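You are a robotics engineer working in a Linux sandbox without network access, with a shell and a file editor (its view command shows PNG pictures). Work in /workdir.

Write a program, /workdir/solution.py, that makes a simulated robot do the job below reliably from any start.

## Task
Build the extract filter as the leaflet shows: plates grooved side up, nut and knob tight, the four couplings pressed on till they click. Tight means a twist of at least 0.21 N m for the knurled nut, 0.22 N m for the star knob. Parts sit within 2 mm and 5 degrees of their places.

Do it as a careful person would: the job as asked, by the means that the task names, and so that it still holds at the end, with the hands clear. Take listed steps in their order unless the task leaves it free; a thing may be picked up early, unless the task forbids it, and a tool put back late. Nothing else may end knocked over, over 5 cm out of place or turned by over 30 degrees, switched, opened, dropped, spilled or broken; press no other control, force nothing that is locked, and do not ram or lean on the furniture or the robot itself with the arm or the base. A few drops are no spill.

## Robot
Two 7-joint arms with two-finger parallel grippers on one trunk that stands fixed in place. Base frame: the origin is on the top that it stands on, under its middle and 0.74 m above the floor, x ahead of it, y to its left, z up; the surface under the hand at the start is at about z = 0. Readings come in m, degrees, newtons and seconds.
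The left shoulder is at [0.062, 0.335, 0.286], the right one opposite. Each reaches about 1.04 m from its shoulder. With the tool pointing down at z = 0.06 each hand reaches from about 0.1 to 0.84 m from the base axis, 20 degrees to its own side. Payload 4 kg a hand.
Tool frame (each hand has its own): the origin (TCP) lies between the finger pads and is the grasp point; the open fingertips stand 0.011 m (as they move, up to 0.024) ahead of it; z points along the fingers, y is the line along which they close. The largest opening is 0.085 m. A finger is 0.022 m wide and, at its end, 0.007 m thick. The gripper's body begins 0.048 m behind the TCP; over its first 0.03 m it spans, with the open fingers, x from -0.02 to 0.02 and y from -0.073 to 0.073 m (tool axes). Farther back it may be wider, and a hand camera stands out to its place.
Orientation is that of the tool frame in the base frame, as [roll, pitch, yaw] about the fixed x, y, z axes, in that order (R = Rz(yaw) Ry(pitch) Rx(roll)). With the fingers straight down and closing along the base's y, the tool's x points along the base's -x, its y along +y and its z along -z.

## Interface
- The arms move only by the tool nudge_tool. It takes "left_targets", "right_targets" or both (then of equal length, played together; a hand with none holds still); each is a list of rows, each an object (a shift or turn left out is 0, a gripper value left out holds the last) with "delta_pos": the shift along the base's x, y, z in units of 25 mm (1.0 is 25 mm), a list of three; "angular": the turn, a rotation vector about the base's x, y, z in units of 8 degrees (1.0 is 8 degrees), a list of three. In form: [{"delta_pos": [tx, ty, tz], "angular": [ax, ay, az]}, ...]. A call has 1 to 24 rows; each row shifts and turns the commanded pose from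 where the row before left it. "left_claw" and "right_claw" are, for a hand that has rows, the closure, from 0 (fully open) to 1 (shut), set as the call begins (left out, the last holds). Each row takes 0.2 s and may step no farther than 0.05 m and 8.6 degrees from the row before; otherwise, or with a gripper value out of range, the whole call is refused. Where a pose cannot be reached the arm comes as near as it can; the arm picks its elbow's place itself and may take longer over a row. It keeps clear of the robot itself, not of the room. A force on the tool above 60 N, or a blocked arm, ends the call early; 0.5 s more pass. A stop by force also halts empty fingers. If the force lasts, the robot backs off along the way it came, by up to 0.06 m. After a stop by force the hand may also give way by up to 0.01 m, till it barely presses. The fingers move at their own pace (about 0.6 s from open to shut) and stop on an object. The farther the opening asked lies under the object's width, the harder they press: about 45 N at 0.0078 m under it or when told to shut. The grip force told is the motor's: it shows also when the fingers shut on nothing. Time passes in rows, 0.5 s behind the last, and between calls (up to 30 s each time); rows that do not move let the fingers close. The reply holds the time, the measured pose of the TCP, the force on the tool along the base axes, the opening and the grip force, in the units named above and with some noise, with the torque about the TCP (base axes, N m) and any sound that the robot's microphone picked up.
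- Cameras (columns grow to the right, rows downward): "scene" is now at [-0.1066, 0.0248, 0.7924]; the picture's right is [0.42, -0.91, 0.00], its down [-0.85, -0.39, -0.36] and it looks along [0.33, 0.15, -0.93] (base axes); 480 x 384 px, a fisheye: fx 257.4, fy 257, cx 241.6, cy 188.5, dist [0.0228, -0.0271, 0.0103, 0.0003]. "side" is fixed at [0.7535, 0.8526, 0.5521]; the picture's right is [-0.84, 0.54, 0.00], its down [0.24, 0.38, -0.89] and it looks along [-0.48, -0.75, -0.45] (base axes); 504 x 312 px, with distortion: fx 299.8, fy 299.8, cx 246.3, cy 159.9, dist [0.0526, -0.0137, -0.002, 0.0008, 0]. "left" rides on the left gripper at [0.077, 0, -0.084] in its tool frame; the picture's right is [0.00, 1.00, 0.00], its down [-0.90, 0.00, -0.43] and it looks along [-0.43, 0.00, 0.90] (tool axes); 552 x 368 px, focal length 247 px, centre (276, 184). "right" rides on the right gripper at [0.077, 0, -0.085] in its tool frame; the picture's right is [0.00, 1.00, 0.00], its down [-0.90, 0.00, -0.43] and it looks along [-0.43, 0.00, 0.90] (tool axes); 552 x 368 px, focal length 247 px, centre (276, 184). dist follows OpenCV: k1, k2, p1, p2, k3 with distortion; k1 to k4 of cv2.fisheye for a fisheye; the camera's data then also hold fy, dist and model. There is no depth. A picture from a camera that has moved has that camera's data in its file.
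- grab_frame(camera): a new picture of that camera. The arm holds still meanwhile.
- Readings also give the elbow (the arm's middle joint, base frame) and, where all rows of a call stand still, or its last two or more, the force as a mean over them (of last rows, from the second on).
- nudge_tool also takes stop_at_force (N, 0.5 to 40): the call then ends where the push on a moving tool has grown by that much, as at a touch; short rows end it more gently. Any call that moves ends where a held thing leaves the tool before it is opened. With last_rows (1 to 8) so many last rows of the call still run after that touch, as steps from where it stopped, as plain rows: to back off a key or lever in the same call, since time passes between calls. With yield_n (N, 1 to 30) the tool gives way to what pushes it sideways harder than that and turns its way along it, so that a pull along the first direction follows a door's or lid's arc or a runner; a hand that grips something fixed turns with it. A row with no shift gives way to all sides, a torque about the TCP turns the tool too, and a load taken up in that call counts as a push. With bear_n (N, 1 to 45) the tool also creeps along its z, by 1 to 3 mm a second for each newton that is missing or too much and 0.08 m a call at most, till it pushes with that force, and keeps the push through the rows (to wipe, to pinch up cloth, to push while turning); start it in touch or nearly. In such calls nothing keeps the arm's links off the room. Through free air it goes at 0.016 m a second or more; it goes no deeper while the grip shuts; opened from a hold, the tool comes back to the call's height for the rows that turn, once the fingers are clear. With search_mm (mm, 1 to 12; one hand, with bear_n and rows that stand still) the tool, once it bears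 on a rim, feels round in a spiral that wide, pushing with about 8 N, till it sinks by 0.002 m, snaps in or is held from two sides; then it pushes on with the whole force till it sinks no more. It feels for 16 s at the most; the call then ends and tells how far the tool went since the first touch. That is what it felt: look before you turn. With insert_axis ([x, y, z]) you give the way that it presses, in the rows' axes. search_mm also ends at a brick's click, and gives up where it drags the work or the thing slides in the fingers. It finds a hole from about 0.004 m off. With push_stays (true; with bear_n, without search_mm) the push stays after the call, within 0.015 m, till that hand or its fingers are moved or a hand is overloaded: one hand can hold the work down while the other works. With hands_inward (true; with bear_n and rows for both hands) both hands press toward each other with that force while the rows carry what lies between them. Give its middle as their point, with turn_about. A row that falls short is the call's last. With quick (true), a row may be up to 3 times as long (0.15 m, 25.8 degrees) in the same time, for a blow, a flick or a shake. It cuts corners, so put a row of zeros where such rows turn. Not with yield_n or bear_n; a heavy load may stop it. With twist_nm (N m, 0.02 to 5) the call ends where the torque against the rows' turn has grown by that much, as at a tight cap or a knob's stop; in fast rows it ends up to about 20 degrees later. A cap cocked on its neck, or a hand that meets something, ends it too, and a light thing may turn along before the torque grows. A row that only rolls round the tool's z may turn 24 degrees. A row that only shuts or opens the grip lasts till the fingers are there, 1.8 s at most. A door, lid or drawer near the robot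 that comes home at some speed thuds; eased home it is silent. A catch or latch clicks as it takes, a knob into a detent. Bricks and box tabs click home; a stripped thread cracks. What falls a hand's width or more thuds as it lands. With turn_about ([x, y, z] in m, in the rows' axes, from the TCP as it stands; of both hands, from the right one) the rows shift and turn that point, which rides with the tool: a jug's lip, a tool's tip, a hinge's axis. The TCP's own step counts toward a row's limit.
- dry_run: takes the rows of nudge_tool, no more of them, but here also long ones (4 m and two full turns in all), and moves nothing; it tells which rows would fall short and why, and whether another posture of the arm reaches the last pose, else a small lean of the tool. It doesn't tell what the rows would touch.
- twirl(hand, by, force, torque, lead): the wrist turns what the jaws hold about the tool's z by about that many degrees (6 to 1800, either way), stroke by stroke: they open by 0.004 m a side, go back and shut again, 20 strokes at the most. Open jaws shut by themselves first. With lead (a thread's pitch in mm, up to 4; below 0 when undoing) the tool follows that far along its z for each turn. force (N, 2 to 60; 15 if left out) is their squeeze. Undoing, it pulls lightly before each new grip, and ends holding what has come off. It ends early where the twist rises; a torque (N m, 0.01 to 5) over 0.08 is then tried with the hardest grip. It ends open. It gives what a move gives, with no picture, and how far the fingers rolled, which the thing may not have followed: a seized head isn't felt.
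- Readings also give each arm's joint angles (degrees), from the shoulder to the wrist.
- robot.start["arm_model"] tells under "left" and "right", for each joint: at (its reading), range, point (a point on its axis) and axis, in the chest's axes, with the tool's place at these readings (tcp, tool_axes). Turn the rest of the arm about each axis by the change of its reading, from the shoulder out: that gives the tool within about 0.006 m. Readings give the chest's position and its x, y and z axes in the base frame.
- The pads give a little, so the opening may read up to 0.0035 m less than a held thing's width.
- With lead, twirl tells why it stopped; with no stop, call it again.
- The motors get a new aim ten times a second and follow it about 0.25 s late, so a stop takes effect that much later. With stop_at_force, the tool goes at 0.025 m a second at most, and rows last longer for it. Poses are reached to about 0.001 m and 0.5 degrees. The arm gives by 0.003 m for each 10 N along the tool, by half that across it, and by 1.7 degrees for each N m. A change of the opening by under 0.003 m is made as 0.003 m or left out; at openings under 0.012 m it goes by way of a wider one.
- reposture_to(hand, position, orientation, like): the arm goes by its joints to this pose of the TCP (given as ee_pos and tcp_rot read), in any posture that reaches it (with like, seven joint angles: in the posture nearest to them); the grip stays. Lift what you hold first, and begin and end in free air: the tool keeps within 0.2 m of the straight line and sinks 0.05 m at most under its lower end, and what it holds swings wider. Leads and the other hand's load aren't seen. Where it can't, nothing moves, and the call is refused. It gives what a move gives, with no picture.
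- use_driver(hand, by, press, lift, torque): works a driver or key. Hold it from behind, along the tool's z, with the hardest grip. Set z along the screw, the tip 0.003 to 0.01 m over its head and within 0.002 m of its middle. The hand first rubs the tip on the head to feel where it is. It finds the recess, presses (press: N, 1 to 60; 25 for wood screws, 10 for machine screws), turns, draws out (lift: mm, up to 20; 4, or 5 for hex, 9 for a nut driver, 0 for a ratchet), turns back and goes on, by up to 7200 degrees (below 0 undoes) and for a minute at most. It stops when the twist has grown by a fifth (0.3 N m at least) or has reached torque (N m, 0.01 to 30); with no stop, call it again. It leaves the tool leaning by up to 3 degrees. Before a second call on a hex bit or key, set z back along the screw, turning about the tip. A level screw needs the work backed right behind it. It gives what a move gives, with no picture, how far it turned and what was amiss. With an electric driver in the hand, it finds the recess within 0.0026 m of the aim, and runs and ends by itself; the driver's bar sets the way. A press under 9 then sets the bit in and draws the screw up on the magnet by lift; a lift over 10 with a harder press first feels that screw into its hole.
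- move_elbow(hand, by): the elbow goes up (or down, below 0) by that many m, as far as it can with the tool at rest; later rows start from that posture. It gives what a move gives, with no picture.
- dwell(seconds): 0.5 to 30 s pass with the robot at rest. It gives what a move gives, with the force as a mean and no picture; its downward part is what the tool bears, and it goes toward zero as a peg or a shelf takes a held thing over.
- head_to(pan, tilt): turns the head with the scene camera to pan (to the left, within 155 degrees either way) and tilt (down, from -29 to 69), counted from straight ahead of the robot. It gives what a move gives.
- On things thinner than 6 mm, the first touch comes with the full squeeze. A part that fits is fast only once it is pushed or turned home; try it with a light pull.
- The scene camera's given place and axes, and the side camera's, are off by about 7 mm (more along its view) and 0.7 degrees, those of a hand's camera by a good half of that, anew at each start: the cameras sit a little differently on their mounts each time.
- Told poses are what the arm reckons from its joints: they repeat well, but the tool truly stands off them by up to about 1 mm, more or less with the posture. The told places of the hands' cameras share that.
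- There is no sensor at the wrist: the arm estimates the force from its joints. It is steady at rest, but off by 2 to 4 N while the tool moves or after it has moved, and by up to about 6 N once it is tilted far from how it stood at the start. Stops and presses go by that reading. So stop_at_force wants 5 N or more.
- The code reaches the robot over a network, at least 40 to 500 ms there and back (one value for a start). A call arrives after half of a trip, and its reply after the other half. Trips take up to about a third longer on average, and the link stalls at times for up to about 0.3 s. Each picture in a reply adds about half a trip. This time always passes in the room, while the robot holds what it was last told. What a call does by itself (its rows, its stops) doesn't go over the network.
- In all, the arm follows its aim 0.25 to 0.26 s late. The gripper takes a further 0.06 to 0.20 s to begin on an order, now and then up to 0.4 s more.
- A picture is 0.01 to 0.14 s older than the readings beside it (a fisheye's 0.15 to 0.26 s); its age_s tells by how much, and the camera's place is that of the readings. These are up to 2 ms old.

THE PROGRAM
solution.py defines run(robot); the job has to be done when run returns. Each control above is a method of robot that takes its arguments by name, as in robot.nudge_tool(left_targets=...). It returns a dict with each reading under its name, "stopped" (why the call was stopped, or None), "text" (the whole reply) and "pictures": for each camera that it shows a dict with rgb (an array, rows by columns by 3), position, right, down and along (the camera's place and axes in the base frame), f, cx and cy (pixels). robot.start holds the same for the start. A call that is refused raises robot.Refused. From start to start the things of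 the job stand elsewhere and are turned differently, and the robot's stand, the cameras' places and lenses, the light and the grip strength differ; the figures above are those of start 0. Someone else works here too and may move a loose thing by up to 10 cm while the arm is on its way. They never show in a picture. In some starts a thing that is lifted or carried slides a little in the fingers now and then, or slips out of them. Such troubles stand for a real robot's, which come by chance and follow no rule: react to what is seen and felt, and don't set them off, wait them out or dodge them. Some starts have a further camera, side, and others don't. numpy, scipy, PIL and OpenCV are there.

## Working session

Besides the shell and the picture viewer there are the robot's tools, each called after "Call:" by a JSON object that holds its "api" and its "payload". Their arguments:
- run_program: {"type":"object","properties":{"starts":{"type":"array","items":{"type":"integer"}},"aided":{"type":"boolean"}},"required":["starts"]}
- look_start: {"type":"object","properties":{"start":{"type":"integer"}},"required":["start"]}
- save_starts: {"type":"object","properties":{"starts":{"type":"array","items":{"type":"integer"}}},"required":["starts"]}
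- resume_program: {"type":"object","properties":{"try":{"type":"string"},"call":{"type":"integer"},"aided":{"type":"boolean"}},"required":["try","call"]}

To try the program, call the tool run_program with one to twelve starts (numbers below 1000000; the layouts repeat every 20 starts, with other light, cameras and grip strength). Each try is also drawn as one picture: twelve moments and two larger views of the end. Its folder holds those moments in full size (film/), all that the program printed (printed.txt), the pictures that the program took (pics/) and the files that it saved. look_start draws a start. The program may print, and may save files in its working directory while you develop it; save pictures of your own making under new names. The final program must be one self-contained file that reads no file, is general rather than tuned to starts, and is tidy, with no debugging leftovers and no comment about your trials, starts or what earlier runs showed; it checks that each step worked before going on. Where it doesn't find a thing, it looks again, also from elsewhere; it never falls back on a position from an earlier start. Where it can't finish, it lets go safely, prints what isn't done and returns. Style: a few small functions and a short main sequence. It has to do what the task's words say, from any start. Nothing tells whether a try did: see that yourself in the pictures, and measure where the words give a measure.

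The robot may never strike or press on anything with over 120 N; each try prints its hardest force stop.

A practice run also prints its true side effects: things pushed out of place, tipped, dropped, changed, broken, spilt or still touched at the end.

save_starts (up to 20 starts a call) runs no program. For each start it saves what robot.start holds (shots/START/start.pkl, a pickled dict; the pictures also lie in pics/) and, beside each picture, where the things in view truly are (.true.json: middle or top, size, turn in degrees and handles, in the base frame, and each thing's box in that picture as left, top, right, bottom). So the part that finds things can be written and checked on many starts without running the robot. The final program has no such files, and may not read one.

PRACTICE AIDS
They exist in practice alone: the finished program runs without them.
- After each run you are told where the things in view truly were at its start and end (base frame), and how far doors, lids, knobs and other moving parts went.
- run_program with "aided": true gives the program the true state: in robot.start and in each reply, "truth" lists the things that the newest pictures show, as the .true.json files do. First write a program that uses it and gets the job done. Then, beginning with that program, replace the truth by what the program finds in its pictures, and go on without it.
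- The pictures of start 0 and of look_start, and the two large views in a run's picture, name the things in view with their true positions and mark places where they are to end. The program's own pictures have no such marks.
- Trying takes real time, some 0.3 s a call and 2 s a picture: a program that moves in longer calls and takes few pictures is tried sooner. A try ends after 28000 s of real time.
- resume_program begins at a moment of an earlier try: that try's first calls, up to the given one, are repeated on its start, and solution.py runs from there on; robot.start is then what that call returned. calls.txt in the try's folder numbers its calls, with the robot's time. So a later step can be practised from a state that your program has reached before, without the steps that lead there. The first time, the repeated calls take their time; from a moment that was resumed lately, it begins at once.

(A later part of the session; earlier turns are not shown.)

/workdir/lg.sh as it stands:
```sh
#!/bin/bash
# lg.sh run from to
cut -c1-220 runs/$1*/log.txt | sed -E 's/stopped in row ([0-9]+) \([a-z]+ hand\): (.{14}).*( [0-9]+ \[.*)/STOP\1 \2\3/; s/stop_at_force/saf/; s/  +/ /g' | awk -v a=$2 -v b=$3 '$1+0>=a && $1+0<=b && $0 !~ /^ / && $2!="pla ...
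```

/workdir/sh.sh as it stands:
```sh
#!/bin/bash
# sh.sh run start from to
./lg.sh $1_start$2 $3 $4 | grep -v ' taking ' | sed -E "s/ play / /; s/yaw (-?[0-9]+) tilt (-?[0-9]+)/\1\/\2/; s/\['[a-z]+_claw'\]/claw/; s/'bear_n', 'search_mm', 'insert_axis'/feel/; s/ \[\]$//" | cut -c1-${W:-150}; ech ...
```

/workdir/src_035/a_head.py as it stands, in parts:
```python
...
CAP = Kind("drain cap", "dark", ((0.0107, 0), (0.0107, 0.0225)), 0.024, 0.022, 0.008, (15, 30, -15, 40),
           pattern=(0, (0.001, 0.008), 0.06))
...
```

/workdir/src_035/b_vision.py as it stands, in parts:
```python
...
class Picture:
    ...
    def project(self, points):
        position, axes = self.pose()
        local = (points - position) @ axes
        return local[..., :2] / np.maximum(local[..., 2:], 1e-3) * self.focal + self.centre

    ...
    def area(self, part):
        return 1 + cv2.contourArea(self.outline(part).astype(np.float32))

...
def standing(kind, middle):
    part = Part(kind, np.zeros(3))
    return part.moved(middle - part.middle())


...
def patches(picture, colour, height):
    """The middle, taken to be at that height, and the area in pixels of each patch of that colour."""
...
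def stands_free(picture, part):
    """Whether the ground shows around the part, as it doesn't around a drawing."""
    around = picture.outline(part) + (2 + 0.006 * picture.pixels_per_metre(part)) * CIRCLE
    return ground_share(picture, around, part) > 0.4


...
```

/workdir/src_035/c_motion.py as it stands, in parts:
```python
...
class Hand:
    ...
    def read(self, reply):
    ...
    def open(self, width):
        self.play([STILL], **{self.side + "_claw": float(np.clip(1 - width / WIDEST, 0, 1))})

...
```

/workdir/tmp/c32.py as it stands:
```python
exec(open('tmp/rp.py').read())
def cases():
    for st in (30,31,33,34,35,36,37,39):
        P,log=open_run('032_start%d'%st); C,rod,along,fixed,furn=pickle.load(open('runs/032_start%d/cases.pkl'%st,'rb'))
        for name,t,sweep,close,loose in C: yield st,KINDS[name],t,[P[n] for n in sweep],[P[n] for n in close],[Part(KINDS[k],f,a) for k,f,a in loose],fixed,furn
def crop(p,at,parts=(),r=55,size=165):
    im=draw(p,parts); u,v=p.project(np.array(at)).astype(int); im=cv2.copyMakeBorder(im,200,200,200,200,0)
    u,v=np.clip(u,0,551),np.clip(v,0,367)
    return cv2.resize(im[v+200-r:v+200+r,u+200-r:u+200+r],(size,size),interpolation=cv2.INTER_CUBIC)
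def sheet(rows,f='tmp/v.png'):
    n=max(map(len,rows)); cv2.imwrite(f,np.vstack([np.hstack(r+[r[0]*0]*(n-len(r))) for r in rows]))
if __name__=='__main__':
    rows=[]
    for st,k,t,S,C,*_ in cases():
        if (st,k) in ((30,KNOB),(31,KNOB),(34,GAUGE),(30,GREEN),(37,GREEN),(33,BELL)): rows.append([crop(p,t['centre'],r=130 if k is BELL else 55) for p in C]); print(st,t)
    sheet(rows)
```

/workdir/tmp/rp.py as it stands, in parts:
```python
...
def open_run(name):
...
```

```bash
cd /workdir; W=170 ./sh.sh 035 116 526 554; ls runs/035_start116/ | grep -v fit_ ; ls runs/035_start116/fit_5[2-9]* runs/035_start116/fit_6[0-4]*; ls runs/035_start116/pics | awk -F_ '$1>525 && $1<640' | tr '\n' ' '
```

```text
526 r 1413.5 [ 0.3741 -0.0932 0.0931] -43/59 F [1.7, 1.4, -1.0] op 0.0335 0.1 21
526 travel [ 10.5 56.5 7.6 92.9 -45.3 85.5 160.9] [ 6. 56. -0. 93. -41. 82. 157.]
527 fit sight red tail [ 0.3523 -0.07 0.011 ] shift mm [1. 1.8 0. ] match 0.98
527 fit sight red tail [ 0.3524 -0.0698 0.011 ] shift mm [-0. 0. 0.] match 0.98
528 r 1416.1 [ 0.3769 -0.0934 0.0543] -44/60 F [1.6, 2.0, 0.6] op 0.0339 0.0 1 ['saf']
529 r 1417.9 [ 0.3746 -0.0925 0.0237] -44/60 F [2.4, 3.1, 1.1] op 0.0335 0.0 1 ['saf']
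530 fit is_there red tail [ 0.3527 -0.0698 0.0109] shift mm [ 0.3 -0.1 -0.1] match 0.94
531 r 1419.4 [ 0.3748 -0.0927 0.0238] -44/60 F [2.4, 3.0, 1.4] op 0.0218 46.4 1 claw
532 r 1420.2 [ 0.3747 -0.0924 0.0635] -44/59 F [1.1, 2.8, -0.4] op 0.0218 46.0 foot [ 0.3519 -0.0699 0.0506] 1
533 r 1423.8 [ 0.402 -0.0285 0.1282] -62/48 F [0.5, 1.6, 0.2] op 0.0218 46.5 foot [ 0.3814 -0.0068 0.111 ] 14
534 r 1427.3 [0.4082 0.1287 0.15 ] -155/-14 F [1.3, 1.3, -0.1] op 0.0218 46.7 foot [0.3965 0.1449 0.1219] 14
535 r 1430.7 [0.3245 0.2111 0.1723] -223/-29 F [1.2, 0.4, -1.0] op 0.0218 46.6 foot [0.3181 0.2225 0.1404] 14
536 r 1433.4 [0.2957 0.2232 0.1477] -239/-29 F [0.4, 0.3, -0.3] op 0.0218 45.8 foot [0.2891 0.2341 0.1156] 10
537 r 1436.1 [0.2957 0.223 0.0957] -239/-30 F [0.0, 1.1, 0.1] op 0.0218 46.3 foot [0.2892 0.2342 0.0637] 2 ['saf']
537 travel [ 77.2 51. 42.4 90.3 -73.5 64.2 -63.9] [ 53. 45. -0. 89. -44. 42. -81.]
538 fit line_up red tail [0.2887 0.2338 0.0635] shift mm [-0.4 -0.4 -0.2] match 0.94
539 r 1437.1 [0.2958 0.2237 0.0886] -239/-30 F [0.2, 0.8, 0.2] op 0.0218 45.9 foot [0.2891 0.2345 0.0564] 1
540 r 1438.2 [0.296 0.2233 0.0791] -239/-30 F [0.2, 2.0, -0.5] op 0.0218 46.2 foot [0.2893 0.2341 0.0469] 1 ['saf']
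541 r 1440.1 [0.2957 0.225 0.0749] -239/-30 F [1.2, 5.8, 0.2] op 0.0218 46.1 foot [0.289 0.2358 0.0427] STOP6 the force on t 6 ['saf']
542 r 1454.1 [0.294 0.227 0.0709] -239/-30 F [0.6, 1.9, 1.4] op 0.0218 45.1 foot [0.2871 0.2381 0.0388] STOP2 it sank and be 2 ['bear_n', 'search_mm', 'insert_axis
543 r 1455.3 [0.2949 0.2286 0.0723] -239/-30 F [2.5, 4.6, 0.7] op 0.0331 0.1 1 claw
544 r 1456.4 [0.2938 0.2273 0.1305] -239/-30 F [2.4, 1.5, -1.6] op 0.0335 0.0 2
545 r 1457.7 [0.2939 0.2273 0.131 ] -239/-30 F [2.3, 2.1, -2.0] op 0.0 41.4 1 claw
546 r 1462.7 [0.2808 0.2664 0.1404] -127/-5 F [-0.1, 0.9, -1.6] op 0.0 41.4 22
547 r 1465.2 [0.289 0.2338 0.1438] -90/0 F [1.2, 2.0, 0.0] op 0.0 41.6 9
547 travel [ 81.6 50.7 31.1 62.8 -24.7 72.9 36.9] [68. 48. -0. 62. 0. 69. 22.]
548 r 1466.9 [0.2896 0.2344 0.1165] -90/0 F [0.4, 0.1, -0.1] op 0.0 42.0 1 ['saf']
549 r 1468.2 [0.29 0.2346 0.1136] -90/0 F [0.0, 0.5, 0.0] op 0.0 41.8 3
550 r 1469.4 [0.29 0.2351 0.1124] -90/0 F [0.9, 1.2, 2.1] op 0.0 41.3 3
551 r 1470.6 [0.2887 0.2354 0.1119] -90/0 F [1.2, 2.5, 4.7] op 0.0 42.1 3
552 r 1471.9 [0.2889 0.2365 0.1117] -90/0 F [-0.8, 2.4, 8.6] op 0.0 41.9 3
553 r 1473.1 [0.2889 0.2372 0.1112] -90/1 F [-0.5, 3.3, 12.5] op 0.0 42.0 3
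554 r 1474.4 [0.2885 0.2383 0.1106] -90/1 F [-1.5, 3.7, 15.1] op 0.0 41.6 3

calls.txt
film
film.png
log.txt
pics
printed.txt
solution.py
runs/035_start116/fit_527.jpg
runs/035_start116/fit_530.jpg
runs/035_start116/fit_538.jpg
runs/035_start116/fit_633.jpg
527_left.json 527_left.png 551_left.json 551_left.png 554_left.json 554_left.png 560_left.json 560_left.png 586_right.json 586_right.png 589_right.json 589_right.png 597_right.json 597_right.png 
```

```bash
cd /workdir; grep -a "look_closely\|!!!" runs/035_start114/log.txt | cut -c1-150; for s in 112 113 114 115 116 117 118 119 120 121 122 123; do echo -n "$s: "; grep -a "not in the fingers" runs/035_start$s/log.txt | cut -c1-60 | tr '\n' ';'; echo; done; grep -n "^52[34] \|^57[01] " runs/035_start114/calls.txt | cut -c1-400
```

```text
331 !!! Setback: the right hand did not reach its place
524 !!! Setback: the drain cap is not in the fingers
558 look_closely drain cap [0.0419 0.1527 0.0112] => [0.0424 0.1525 0.0112] [ 0.1119 -0.0568  0.9921] 0.87
571 !!! Setback: the drain cap is not in the fingers
639 look_closely drain cap [0.2932 0.0551 0.0112] => [0.2955 0.0547 0.0147] [-0.1671 -0.085  -0.9823] 0.16
655 look_closely drain cap [ 0.1948 -0.0497  0.011 ] => [ 0.1864 -0.0636  0.0122] [0.0213 0.0015 0.9998] 0.08
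681 look_closely drain cap [0.1843 0.0786 0.011 ] => [0.1828 0.0722 0.0099] [-0.0175  0.0057  0.9998] 0.15
681 !!! Setback: no drain cap is to be seen
708 !!! Setback: no drain cap is to be seen
775 look_closely drain cap [ 0.2898 -0.1153  0.011 ] => [ 0.293  -0.1447  0.0174] [ 0.014   0.9212 -0.3889] 0.23
795 look_closely drain cap [ 0.2901 -0.1642  0.011 ] => [ 0.2949 -0.1345  0.0108] [-1.      0.0018  0.0056] 0.28
795 !!! Setback: no drain cap is to be seen
847 look_closely drain cap [0.2882 0.0847 0.011 ] => [0.2904 0.0686 0.0101] [ 0.0146 -0.0284  0.9995] 0.17
872 look_closely drain cap [ 0.2499 -0.1817  0.011 ] => [ 0.2456 -0.1854  0.0115] [ 0.0209 -0.0003  0.9998] 0.06
887 look_closely drain cap [ 0.1851 -0.1563  0.011 ] => [ 0.1865 -0.1554  0.0116] [-0.0184 -0.0156 -0.9997] 0.1
887 !!! Setback: no drain cap is to be seen
926 !!! Setback: no drain cap is to be seen
948 !!! Setback: no drain cap is to be seen
948 !!! SKIPPED drain cap
112: 
113: 331 !!! Setback: the pressure disc is not in the fingers;671 !!! Setback: the blue tail is not in the fingers;
114: 524 !!! Setback: the drain cap is not in the fingers;571 !!! Setback: the drain cap is not in the fingers;
115: 
116: 
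117: 125 !!! Setback: the orange plate is not in the fingers;471 !!! Setback: the pressure disc is not in the fingers;
118: 638 !!! Setback: the drain cap is not in the fingers;
119: 
120: 
121: 154 !!! Setback: the green plate is not in the fingers;268 !!! Setback: the orange plate is not in the fingers;
122: 
123: 
523:523 1384.8 s nudge_tool
524:524 1386.6 s nudge_tool
570:570 1487.0 s nudge_tool
571:571 1490.3 s nudge_tool
```

```bash
cd /workdir; for r in 031 022 023 024 025 026 027; do for d in runs/${r}_start*; do [ -f $d/log.txt ] && n=$(grep -ac "not in the fingers" $d/log.txt) && [ $n -gt 0 ] && echo -n "${d#runs/}: $(grep -a 'not in the fingers' $d/log.txt | sed -E 's/ !!! Setback: the//; s/ is not in the fingers//' | tr '\n' ';')  "; done; echo; done; ls runs/035_start114/film
```

```text
031_start100: 276 green plate;627 blue tail;  031_start104: 330 pressure disc;625 red tail;  
022_start30: 479 red tail;  022_start38: 723 drain cap;804 blue tail;  


025_start23: 409 sealing washer;  025_start30: 262 filter pad;344 filter pad;383 filter pad;423 filter pad;463 filter pad;505 filter pad;537 filter pad;  025_start32: 394 filter pad;426 filter pad;466 filter pad;499 filter pad;534 filter pad;566 filter pad;  025_start34: 470 sealing washer;501 sealing washer;  025_start38: 256 orange plate;528 knurled nut;  


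00_0s.png
01_57s.png
02_109s.png
03_204s.png
04_321s.png
05_501s.png
06_734s.png
07_996s.png
08_1302s.png
09_1697s.png
10_2089s.png
11_2501s.png
```

View /workdir/runs/035_start114/film.png

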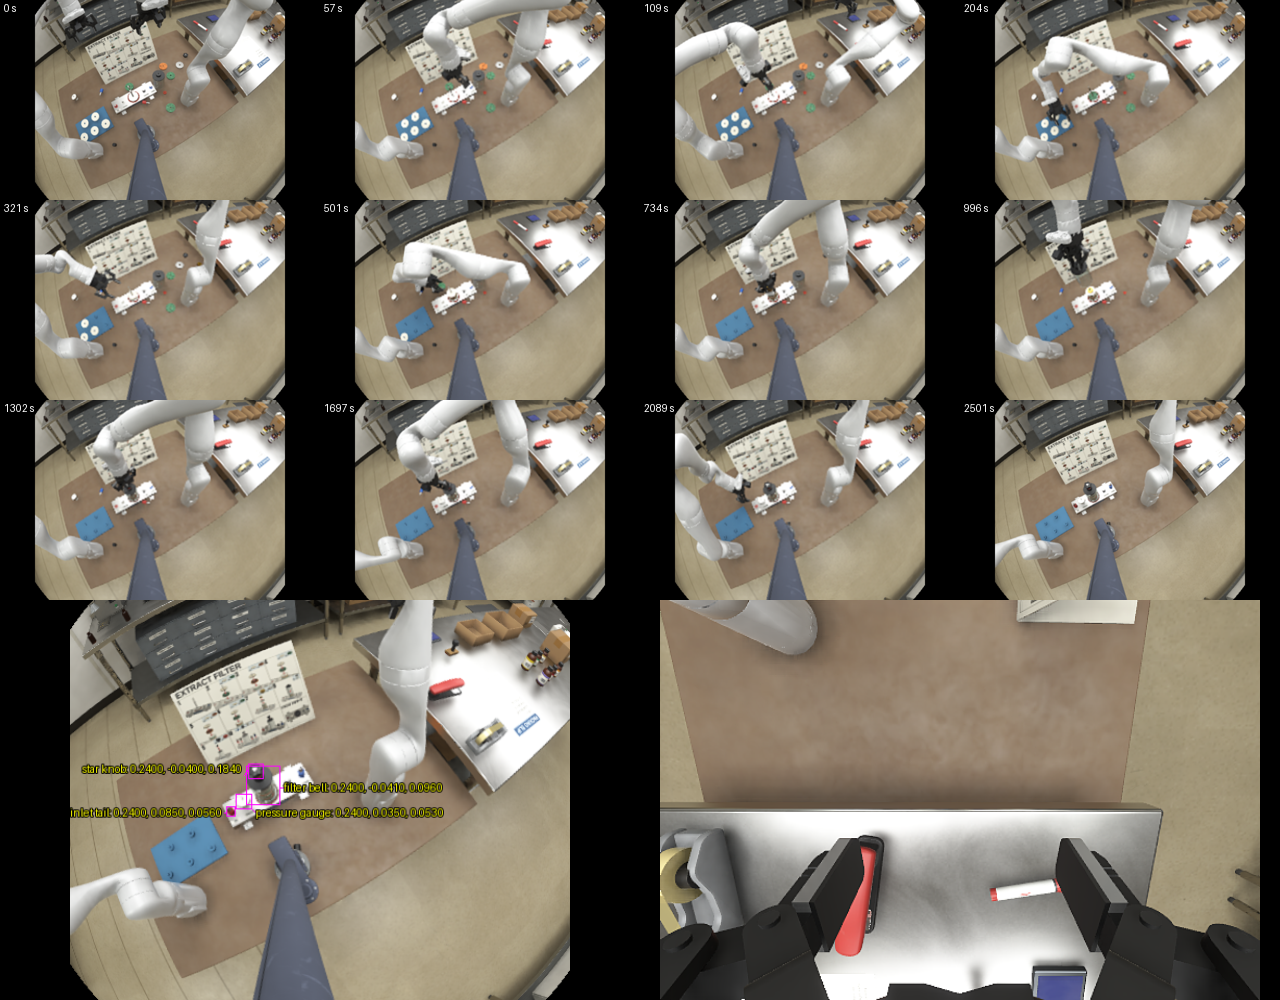

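```bash
cd /workdir; python3 -c "
import cv2,glob,numpy as np,json
ims=[]
for f in ['09_1697s','11_2501s']:
    im=cv2.imread('runs/035_start114/film/%s.png'%f); print(im.shape); h,w=im.shape[:2]
    ims.append(cv2.resize(im[int(h*.5):int(h*.85),int(w*.33):int(w*.63)],(480,450),interpolation=cv2.INTER_CUBIC))
cv2.imwrite('tmp/v.png',np.hstack(ims))"; cat lk.py
```

```text
(400, 640, 3)
(400, 640, 3)
# lk.py run  start:call[:r] ... : crops of the close-ups of the look_closely that ended at that call
exec(open('tmp/c32.py').read().split("def cases")[0]); exec('def crop'+open('tmp/c32.py').read().split("def crop")[1].split("if __name__")[0])
rows=[]; cache={}
for a in sys.argv[2:]:
    st,n,*r=a.split(':'); n=int(n)
    if st not in cache: cache[st]=open_run('%s_start%s'%(sys.argv[1],st))
    P,log=cache[st]; m=re.search(r'\n%d look_closely (.*?) \[(.*?)\] => \[(.*?)\] \[(.*?)\] (\S+)'%n,log); f=lambda s:np.array(s.split(),float)
    n0=int(re.search(r'\n?%d +LOOK (\d+)'%n,open('runs/%s_start%s/drops.txt'%(sys.argv[1],st)).read())[1])
    k=fallen(KINDS[m[1]]); q=Part(k,np.zeros(3),f(m[4])); q=q.moved(f(m[3])-q.middle())
    rows.append([crop(P[i],f(m[3]),[q] if j==0 else [],r=int(r[0]) if r else 40,size=160) for j,i in enumerate(i for i in sorted(P) if n0<i<=n)])
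sheet(rows)
```

View /workdir/tmp/v.png

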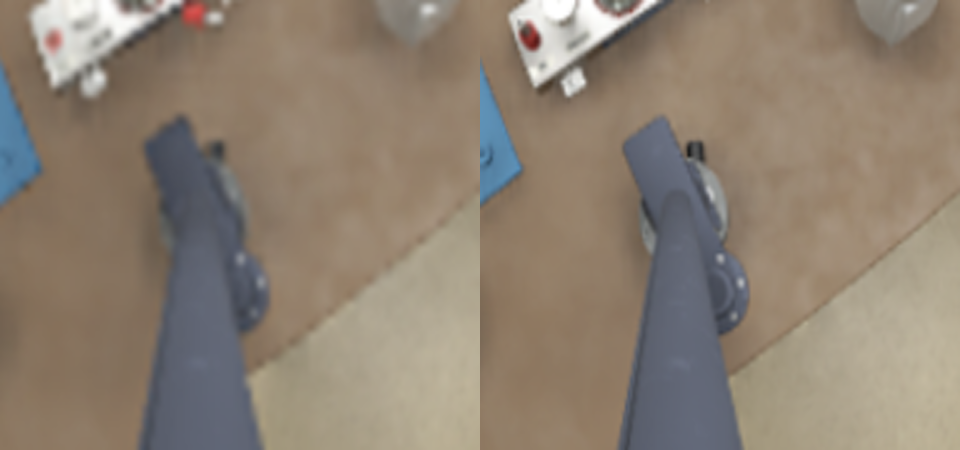

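```bash
cd /workdir; cat tmp/rp.py; sed -n 1,30p tmp/c37.py; W=120 ./sh.sh 035 114 575 660 | grep -v travel | awk '$2!="l" && $2!="r"'; ls runs/035_start114/pics | grep png | awk -F_ '$1>500 && $1<660' | tr '\n' ' '
```

```text
import sys,glob,re,pickle,os; sys.path.insert(0,'.')
from geo import load
for f in sorted(glob.glob('src/*.py')): exec(open(f).read())
np.set_printoptions(suppress=True,precision=4,linewidth=200)
class H: pass
def open_run(name):
    d=glob.glob('runs/%s'%name)[0]; log=open(d+'/log.txt').read(); hands={}; P={}
    for side in ('left','right'):
        h=hands[side]=H(); h.side=side; h.mount=np.zeros(6)
        m=re.findall(r'calibrate %s \[(.*?)\] \[(.*?)\]'%side,log)
        if m: h.mount=np.r_[np.array(m[-1][0].split(),float)/1000,np.radians(np.array(m[-1][1].split(),float))]
        fs=[f for f in sorted(glob.glob(d+'/pics/*_%s.png'%side)) if '/000_' not in f]
        P.update({int(os.path.basename(f).split('_')[0]):(f,h) for f in fs})
        h.table_colour=table_colour([Picture(load(f),h) for f in fs[:3]])
    grabs=[int(l.split()[0]) for l in open(d+'/calls.txt') if 'grab_frame' in l]
    P=dict(zip(grabs[-len(P):],[P[k] for k in sorted(P)]))
    class Near(dict):
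        def __getitem__(s,n): f,h=s.get(max(k for k in s if k<=n)); return Picture(load(f),h)
    return Near(P),log
def draw(p,parts,im=None):
    im=p.rgb[:,:,::-1].copy() if im is None else im
    for q in parts: cv2.polylines(im,[(p.outline(q)*16).astype('i4')],True,(255,0,255),1,cv2.LINE_AA,4)
    return im
COL={'table':(60,80,110),'brass':(0,255,255),'green':(0,200,0),'orange':(0,140,255),'red':(0,0,255),'tray':(160,110,0),'blue':(255,0,0),'pale':(255,255,255),'dark':(90,0,90)}
def classes(p):
    im=np.zeros_like(p.rgb)
    for k,c in COL.items(): im[p.score(k)>0]=c
    return im
# all LOOK cases of runs 033/034 for some kinds, with veil
exec(open('tmp/c32.py').read().split("def cases")[0]); exec('def crop'+open('tmp/c32.py').read().split("def crop")[1].split("if __name__")[0])
from multiprocessing import Pool
import time,collections
f=lambda s:np.array(s.split(),float)
TN={'green plate':'outlet plate','orange plate':'inlet plate','bell':'filter bell','gauge':'pressure gauge'}
def one(d):
    cv2.setNumThreads(1); d=d[5:]
    P,log=open_run(d); out=[]; m=re.findall(r'take_stock rod \[(.*?)\] edge (\S+) leaflet \[(.*?)\]',log)[-1]; rod=f(m[0]); al=heading(float(re.findall(r'calibrate \w+ \[.*?\] \[.*?\] (\S+)',log)[-1]))
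    L=f(m[2]); back=np.r_[L[2:],0]; foot=np.r_[L[:2],0]-back*.08
    B=base_boxes(rod,al)[:6]+[box(rod,.11,.029)]+[box(p,1,.05) for p in POSTS]+[box(foot+back*(e+.16)/2,1.75*e+.025,half=((.16-e)/2+.003,.216),along=back) for e in np.linspace(0,.14,11)][1:]; seen={}
    for l in open('runs/%s/drops.txt'%d):
        m=re.match(r'(\d+) +LOOK (\d+) (.*?) \[(.*?)\] tilt (\d+) match (\S+) (.*)',l)
        if not m or m[1]==m[2]: continue
        n,n0=int(m[1]),int(m[2]); name=m[3]; k=fallen(KINDS[name.replace('stray ','')]); tr=[t for t in eval(m[7]) if t[0]==TN.get(name,name.replace('stray ',''))]
        if not tr and float(m[6])<.29 or not any(o in name for o in ONLY): continue
        place=f(re.search(r'\n%d look_closely .*? \[(.*?)\]'%n,log)[1]); key=(name,tuple((f(m[4])[:2]/2).round(2))); seen[key]=seen.get(key,0)+1
        C=[P[i] for i in sorted(P) if n0<i<=n]
        if seen[key]>1 or len(C)<2 or float(m[6])>.85: continue
        q=pose_of(C,standing(k,place),B); c=q.foot+q.axis*k.height/2
        out.append((d[2:3]+':'+d[-2:],n,name[-5:],int(m[5]),float(m[6]),int(np.degrees(np.arccos(np.clip(q.axis[2],-1,1)))),round(float(q.match),2),tr and (tr[0][2],int(1000*np.linalg.norm(c-tr[0][1]))),int(1000*np.linalg.norm(q.middle()-f(m[4]))),0,crop(C[0],q.middle(),[q],r=170 if 'bell' in name else 60,size=120)))
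    return out
ONLY=sys.argv[1:]
with Pool(2) as p: R=sum(p.map(one,sorted(glob.glob('runs/03[34]_start*')),1),[])
odd=[r for r in R if r[6]<.62 or (r[7] and (abs(r[7][0]-r[5])>14 or r[7][1]>6))]
print(len(R),'cases')
for r in odd: print(*r[:9])
sheet([[r[10] for r in odd[i:i+8]] for i in range(0,len(odd),8)])
608 gather 
608 gather 
639 look_closely drain cap [0.2932 0.0551 0.0112] => [0.2955 0.0547 0.0147] [-0.1671 -0.085 -0.9823] 0.16
655 look_closely drain cap [ 0.1948 -0.0497 0.011 ] => [ 0.1864 -0.0636 0.0122] [0.0213 0.0015 0.9998] 0.08

503_left.png 510_right.png 513_right.png 520_right.png 542_left.png 545_left.png 550_left.png 576_right.png 579_right.png 593_left.png 596_left.png 598_left.png 603_right.png 606_right.png 608_right.png 615_left.png 617_left.png 624_right.png 627_right.png 641_left.png 644_left.png 647_left.png 651_left.png 653_left.png 659_right.png 
```

```bash
cd /workdir; export OMP_NUM_THREADS=1; cat > tmp/d1.py <<'E'
exec(open('tmp/rp.py').read())
P,log=open_run('035_start114'); ks=[k for k in sorted(P) if 575<k<=608]; print(ks)
ims=[]
for k in ks:
    p=P[k]; im=p.rgb[:,:,::-1].copy()
    for m,a in patches(p,'dark',0.011):
        if np.linalg.norm(m[:2]-[.1,-.05])<.12:
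            q=standing(CAP,m); print(k,m,a,round(a/p.area(q),2),stands_free(p,q)); u=p.project(m).astype(int); cv2.circle(im,tuple(u),14,(255,0,255),1)
    ims.append(cv2.resize(im,None,fx=.6,fy=.6,interpolation=cv2.INTER_AREA))
ims+= [ims[0]*0]*(-len(ims)%3)
cv2.imwrite('tmp/v.png',np.vstack([np.hstack(ims[i:i+3]) for i in range(0,len(ims),3)]))
E
python3 tmp/d1.py
```

```text
[582, 585, 588, 591, 593, 599, 602, 604, 606, 608]
588 [ 0.1948 -0.0497  0.011 ] 139.0 0.46 True
593 [ 0.1995 -0.0399  0.011 ] 3243.5 19.66 False
593 [ 0.1947 -0.0399  0.011 ] 2882.5 17.31 False
604 [0.1952 0.0019 0.011 ] 9119.0 34.71 False
604 [ 0.2115 -0.061   0.011 ] 61.5 0.28 False
604 [0.1777 0.0086 0.011 ] 7174.5 26.25 False
608 [ 0.2019 -0.0559  0.011 ] 3340.5 22.57 False
608 [ 0.1995 -0.0609  0.011 ] 2864.5 19.33 False
```

View /workdir/tmp/v.png

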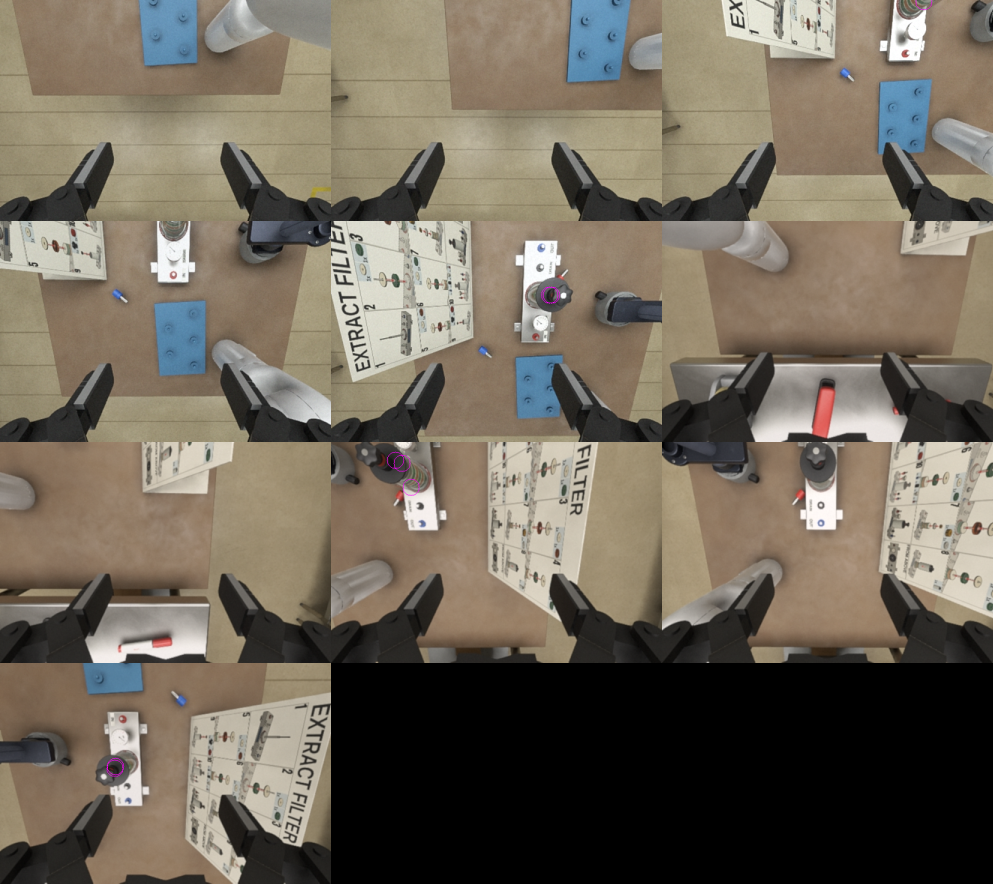

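```bash
cd /workdir; cat > tmp/st1.py <<'E'
import glob,re,sys,numpy as np
f=lambda s:np.array(s.split(),float)
PORT={'gauge':.075,'drain cap':-.075,'red tail':.125,'blue tail':-.125}
for kind in sys.argv[2:]:
  print(kind)
  for d in sorted(glob.glob('runs/%s_start*'%sys.argv[1])):
    log=open(d+'/log.txt').read(); L=log.split('\n')
    al=np.radians(float(re.findall(r'calibrate \w+ \[.*?\] \[.*?\] (\S+)',log)[-1]))
    rod={m[0][0]:f(m[1]) for m in re.findall(r'sight_rod (\w+) \[(.*?)\]',log)}
    for i,l in enumerate(L):
        if 'fit line_up '+kind in l:
            s=''; n=0; k=0
            for m in L[i+2:i+60]:
                if ' play ' not in m: continue
                g=re.search(r'play (\w) (\S+) \[.*?\] yaw (\S+) tilt (\S+) F \[(.*?)\] op \S+ \S+ (?:foot \[(.*?)\])?',m)
                if g[6] and not k:
                    p=f(g[6]); e=(p-rod[g[1]]-PORT[kind]*np.array([np.cos(al),np.sin(al),0]))*1000; t=float(g[2])
                    s+=' %s(%.1f %.1f %.1f)'%(('feel%ds'%(t-t0)) if 'search' in m else '*' if 'stopped' in m else '',e[0],e[1],p[2]*1000)+('SNAP' if 'snap' in m else ''); t0=t; tl=g[4]
                else:
                    k+=1
                    if 'snap' in m: s+=' snap@%s'%g[5].split(',')[2]; break
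                    if 'line_up' in m or k>30: s+=' NOSNAP'; break
            print(d[5:8]+':'+d[14:],'t'+tl,s)
E
python3 tmp/st1.py '03[15]' 'red tail' 'blue tail'
```

```text
red tail
031:100 t-39  (0.4 0.5 46.5) *(0.0 0.0 38.4) snap@ 17.7
031:101 t-41  (-0.3 -0.2 46.9) *(-0.1 -0.3 40.6) feel11s(0.2 -0.1 37.7) snap@ 29.2
031:102 t-42  (0.2 0.3 46.6) *(-0.4 0.2 40.1) feel17s(-0.0 -0.7 36.2) snap@ 32.1
031:103 t-40  (-0.5 -0.4 46.4) *(-0.6 -1.0 40.1) feel5s(-0.4 -0.9 38.6) snap@ 32.9
031:104 t-40  (-0.2 0.1 47.0) *(0.2 -0.3 39.9) snap@ 28.0
031:105 t-40  (0.3 0.6 46.8) *(0.3 1.0 39.5) snap@ 23.8
031:106 t50  (-0.8 0.2 47.2) *(0.2 1.0 39.3) snap@ 27.9
031:107 t60  (0.7 0.1 47.5) *(-0.2 0.8 40.4) feel10s(-0.2 0.6 37.0) snap@ 25.4
031:108 t-40  (-0.7 -0.9 47.4) (1.1 -0.4 37.4) snap@ 13.5
031:109 t50  (-0.3 0.1 46.2) *(0.3 0.4 39.0) snap@ 26.4
031:110 t50  (0.2 0.5 46.8) *(1.4 0.8 38.8) snap@ 17.4
031:111 t59  (0.2 -0.2 47.1) (0.6 0.4 38.0) snap@ 24.5
035:112 t50  (0.2 -0.1 46.9) *(-0.6 0.5 40.0) snap@ 35.9
035:113 t-42  (0.2 -0.2 47.0) *(-0.5 1.1 40.0) feel17s(-0.9 1.3 36.3) snap@ 28.2
035:114 t-39  (-0.2 0.2 47.3) *(0.3 0.6 38.9) snap@ 24.2
035:115 t51  (-0.7 -0.5 47.2) *(-1.0 0.9 40.1) feel11s(-1.0 0.9 37.0) snap@ 22.4
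035:116 t-30  (0.0 -0.2 46.9) *(-0.3 1.5 42.7) feel14s(-2.2 3.8 38.8) NOSNAP
035:117 t-41  (-0.3 0.0 46.8) *(0.9 1.1 40.8) feel17s(1.0 0.1 37.9) snap@ 31.4
035:118 t50  (0.3 -0.4 46.6) (0.2 0.4 38.5) snap@ 22.2
035:119 t49  (-0.5 0.2 47.4) *(0.3 1.3 39.4) snap@ 24.2
035:120 t-30  (0.6 0.6 46.5) *(0.0 -0.3 40.6) feel16s(-0.9 1.2 37.8) snap@ 35.3
035:121 t-40  (0.8 -0.3 47.1) *(0.3 -0.7 39.9) snap@ 44.8
035:122 t-40  (0.2 -0.2 46.7) *(0.8 -0.1 40.4) feel17s(-0.1 -0.8 36.6) snap@ 44.5
035:123 t-40  (-0.2 -0.6 46.5) *(-0.7 0.9 39.9) snap@ 21.8
blue tail
031:100 t-39  (-0.1 0.4 46.4) *(0.3 -0.8 39.7) snap@ 25.6
031:101 t55  (0.3 -0.2 46.7) (0.9 -0.1 38.7) snap@ 26.7
031:102 t55  (0.7 -0.3 47.1) *(1.0 0.5 39.4) snap@ 27.1
031:103 t55  (0.4 0.1 47.1) *(0.5 -0.3 39.0) snap@ 24.6
031:104 t50  (0.4 -0.4 47.4) *(-0.6 -0.1 38.9) snap@ 23.5
031:105 t55  (0.4 -0.0 47.3) *(1.4 0.4 41.9) feel6s(1.0 0.2 39.6) snap@ 36.3
031:106 t55  (0.1 -0.6 46.5) (0.6 0.3 39.9) snap@ 29.3
031:107 t50  (0.4 0.2 46.2) *(0.3 0.6 40.8) feel17s(0.5 0.8 37.4) snap@ 30.8
031:108 t60  (0.5 -0.3 47.2) *(-0.6 -0.4 39.3) snap@ 28.8
031:109 t51  (-0.0 0.1 48.0) *(0.8 -0.7 42.3) feel15s(0.7 -0.6 37.1) snap@ 23.3
031:110 t50  (-0.1 -0.1 46.9) *(0.2 -0.7 40.4) feel9s(0.3 -0.9 37.0) snap@ 25.9
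031:111 t50  (-0.3 -0.3 46.5) (1.0 0.1 39.6) snap@ 21.8
035:112 t55  (0.7 0.1 47.4) (0.4 0.2 39.9) snap@ 30.3
035:113 t60  (-0.1 -0.3 46.3) (1.0 0.7 39.2) snap@ 15.8
035:114 t-39  (-0.3 -0.5 47.3) *(1.4 -0.0 40.8) feel6s(1.3 0.3 39.8) snap@ 27.3
035:115 t50  (0.3 -0.0 47.2) *(0.2 -0.3 43.6) feel5s(-3.0 -1.6 36.6) snap@ 25.8
035:116 t60  (-0.5 0.2 46.8) *(0.1 0.5 40.1) feel12s(0.3 0.6 37.1) snap@ 40.3
035:117 t50  (-0.2 -0.2 47.0) *(0.5 0.2 40.1) feel6s(0.5 0.5 38.7) snap@ 23.1
035:118 t55  (-1.1 0.5 47.4) *(-0.5 -0.0 45.4) feel6s(-3.3 -2.6 38.5) snap@ 22.7
035:119 t50  (0.5 0.1 47.0) (1.4 0.1 39.0) snap@ 29.2
035:120 t50  (-0.5 0.1 46.4) *(0.2 -0.6 39.9) snap@ -0.5
035:121 t55  (-0.1 -0.0 46.8) (0.9 0.2 39.4) snap@ 21.8
035:122 t55  (0.1 0.1 46.7) *(0.6 0.2 39.7) snap@ 27.8
035:123 t55  (-0.0 -0.1 46.8) *(0.9 -0.3 38.6) snap@ 13.6
```

```bash
cd /workdir; for s in 115 118; do n=$(grep -a "fit line_up blue tail" runs/035_start$s/log.txt | cut -d' ' -f1); W=150 ./sh.sh 035 $s $((n-8)) $((n+6)) | grep -v travel; done; python3 - <<'E'
import cv2,re,numpy as np
ims=[]
for s,k in ((116,'red'),(120,'red'),(115,'blue'),(118,'blue'),(119,'blue'),(121,'blue')):
    n=re.search(r'(\d+) fit line_up %s tail'%k,open('runs/035_start%d/log.txt'%s).read())[1]
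    im=cv2.imread('runs/035_start%d/fit_%s.jpg'%(s,n))[130:330,196:356]; ims.append(cv2.resize(im,None,fx=1.3,fy=1.3))
cv2.imwrite('tmp/v.png',np.hstack(ims))
E
```

```text
631 l 1639.0 [0.1163 0.1938 0.0272] -211/-39 F [-0.7, 1.3, 2.4] op 0.034 0.1 1 ['saf']
632 fit is_there blue tail [0.095 0.206 0.0117] shift mm [-0.3 -0.2 0.7] match 0.52
633 l 1640.2 [0.1163 0.1938 0.0274] -211/-39 F [-0.6, 1.3, 2.7] op 0.0217 40.1 1 claw
634 l 1641.1 [0.1165 0.1934 0.0679] -211/-39 F [1.2, 0.2, 1.9] op 0.0217 40.8 foot [0.0958 0.2063 0.0515] 1
635 l 1644.7 [0.1117 0.2117 0.074 ] -236/-29 F [-0.7, 1.3, 1.3] op 0.0217 40.4 foot [0.091 0.2231 0.0565] 14
636 l 1648.5 [ 0.2684 -0.1181 0.2472] 30/46 F [-2.5, 0.7, 0.6] op 0.0217 40.2 foot [ 0.2525 -0.12 0.2226] 16
637 l 1650.5 [ 0.3062 -0.2068 0.1294] 20/50 F [0.7, 0.7, 2.2] op 0.0217 40.4 foot [ 0.2909 -0.2125 0.105 ] 7
638 l 1652.7 [ 0.3064 -0.2077 0.0881] 19/50 F [1.3, 0.3, 0.5] op 0.0217 40.1 foot [ 0.291 -0.2132 0.0637] 1 ['saf']
639 fit line_up blue tail [ 0.2895 -0.2135 0.0641] shift mm [-1.5 -0.3 0.4] match 0.56
640 l 1653.7 [ 0.3082 -0.2079 0.0803] 20/50 F [-0.1, 1.0, 0.6] op 0.0217 40.2 foot [ 0.2913 -0.2139 0.0563] 1
641 l 1654.7 [ 0.3081 -0.2073 0.0712] 20/50 F [-0.1, 1.2, 1.3] op 0.0217 40.2 foot [ 0.2913 -0.2133 0.0472] 1 ['saf']
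642 l 1656.5 [ 0.3082 -0.2076 0.0675] 20/50 F [-0.9, 1.1, 1.7] op 0.0217 40.0 foot [ 0.2912 -0.2136 0.0436] STOP6 the force on t 6 ['saf']
643 l 1662.4 [ 0.3049 -0.2087 0.0605] 20/50 F [0.2, 0.7, 1.7] op 0.022 40.6 foot [ 0.288 -0.2149 0.0366] STOP2 it sank and be 2 ['bear_n', 'search_mm'
644 l 1663.4 [ 0.3049 -0.2087 0.0604] 20/50 F [0.1, 1.0, 0.9] op 0.0344 0.0 1 claw
645 l 1664.5 [ 0.3045 -0.2086 0.121 ] 20/50 F [-1.5, 1.2, 1.3] op 0.0344 0.1 2

801 l 2092.4 [0.4108 0.3742 0.0283] -263/-34 F [2.2, -0.8, 1.1] op 0.0339 0.1 1 ['saf']
802 fit is_there blue tail [0.4083 0.3959 0.0106] shift mm [-0.3 -0.1 -0.4] match 0.58
803 l 2093.9 [0.4107 0.374 0.0273] -263/-34 F [2.1, -1.4, 1.0] op 0.0217 37.4 1 claw
804 l 2094.9 [0.4113 0.3741 0.0684] -263/-34 F [3.2, -0.3, 0.3] op 0.0217 37.3 foot [0.4089 0.3961 0.0521] 1
805 l 2098.6 [0.1739 0.29 0.0797] 73/-9 F [3.5, 0.9, -0.2] op 0.0217 37.3 foot [0.1627 0.3068 0.0611] 14
806 l 2102.5 [ 0.2453 -0.0346 0.2085] 30/54 F [2.8, 1.4, -0.1] op 0.0217 37.3 foot [ 0.2309 -0.0415 0.1862] 16
807 l 2103.9 [ 0.2539 -0.0565 0.1452] 29/55 F [3.7, 0.8, 1.2] op 0.0217 37.1 foot [ 0.24 -0.0646 0.123 ] 3
808 l 2107.0 [ 0.2537 -0.0562 0.0861] 30/55 F [3.5, 1.5, 0.2] op 0.0217 36.8 foot [ 0.2397 -0.0642 0.0639] 2 ['saf']
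809 fit line_up blue tail [ 0.2359 -0.0662 0.0653] shift mm [-3.8 -2. 1.4] match 0.44
810 l 2108.3 [ 0.2577 -0.0548 0.0765] 30/55 F [3.2, 1.4, 1.0] op 0.0217 37.4 foot [ 0.2399 -0.0648 0.0557] 1
811 l 2109.4 [ 0.2564 -0.0539 0.0682] 30/54 F [2.9, 1.3, -0.5] op 0.0217 37.0 foot [ 0.2386 -0.064 0.0474] 1 ['saf']
812 l 2111.1 [ 0.2571 -0.0544 0.0661] 30/55 F [2.4, 1.3, 0.9] op 0.0217 37.2 foot [ 0.2392 -0.0645 0.0454] STOP4 the force on t 6 ['saf']
813 l 2117.1 [ 0.2544 -0.0568 0.059 ] 30/55 F [3.2, 1.2, 1.5] op 0.0217 37.4 foot [ 0.2364 -0.0671 0.0385] STOP2 it sank and be 2 ['bear_n', 'search_m
814 l 2118.3 [ 0.2544 -0.0568 0.0589] 30/55 F [2.8, 1.8, 1.0] op 0.0343 0.0 1 claw
815 l 2119.4 [ 0.2544 -0.0562 0.1195] 30/55 F [2.6, 1.7, -0.7] op 0.0343 0.1 2
```

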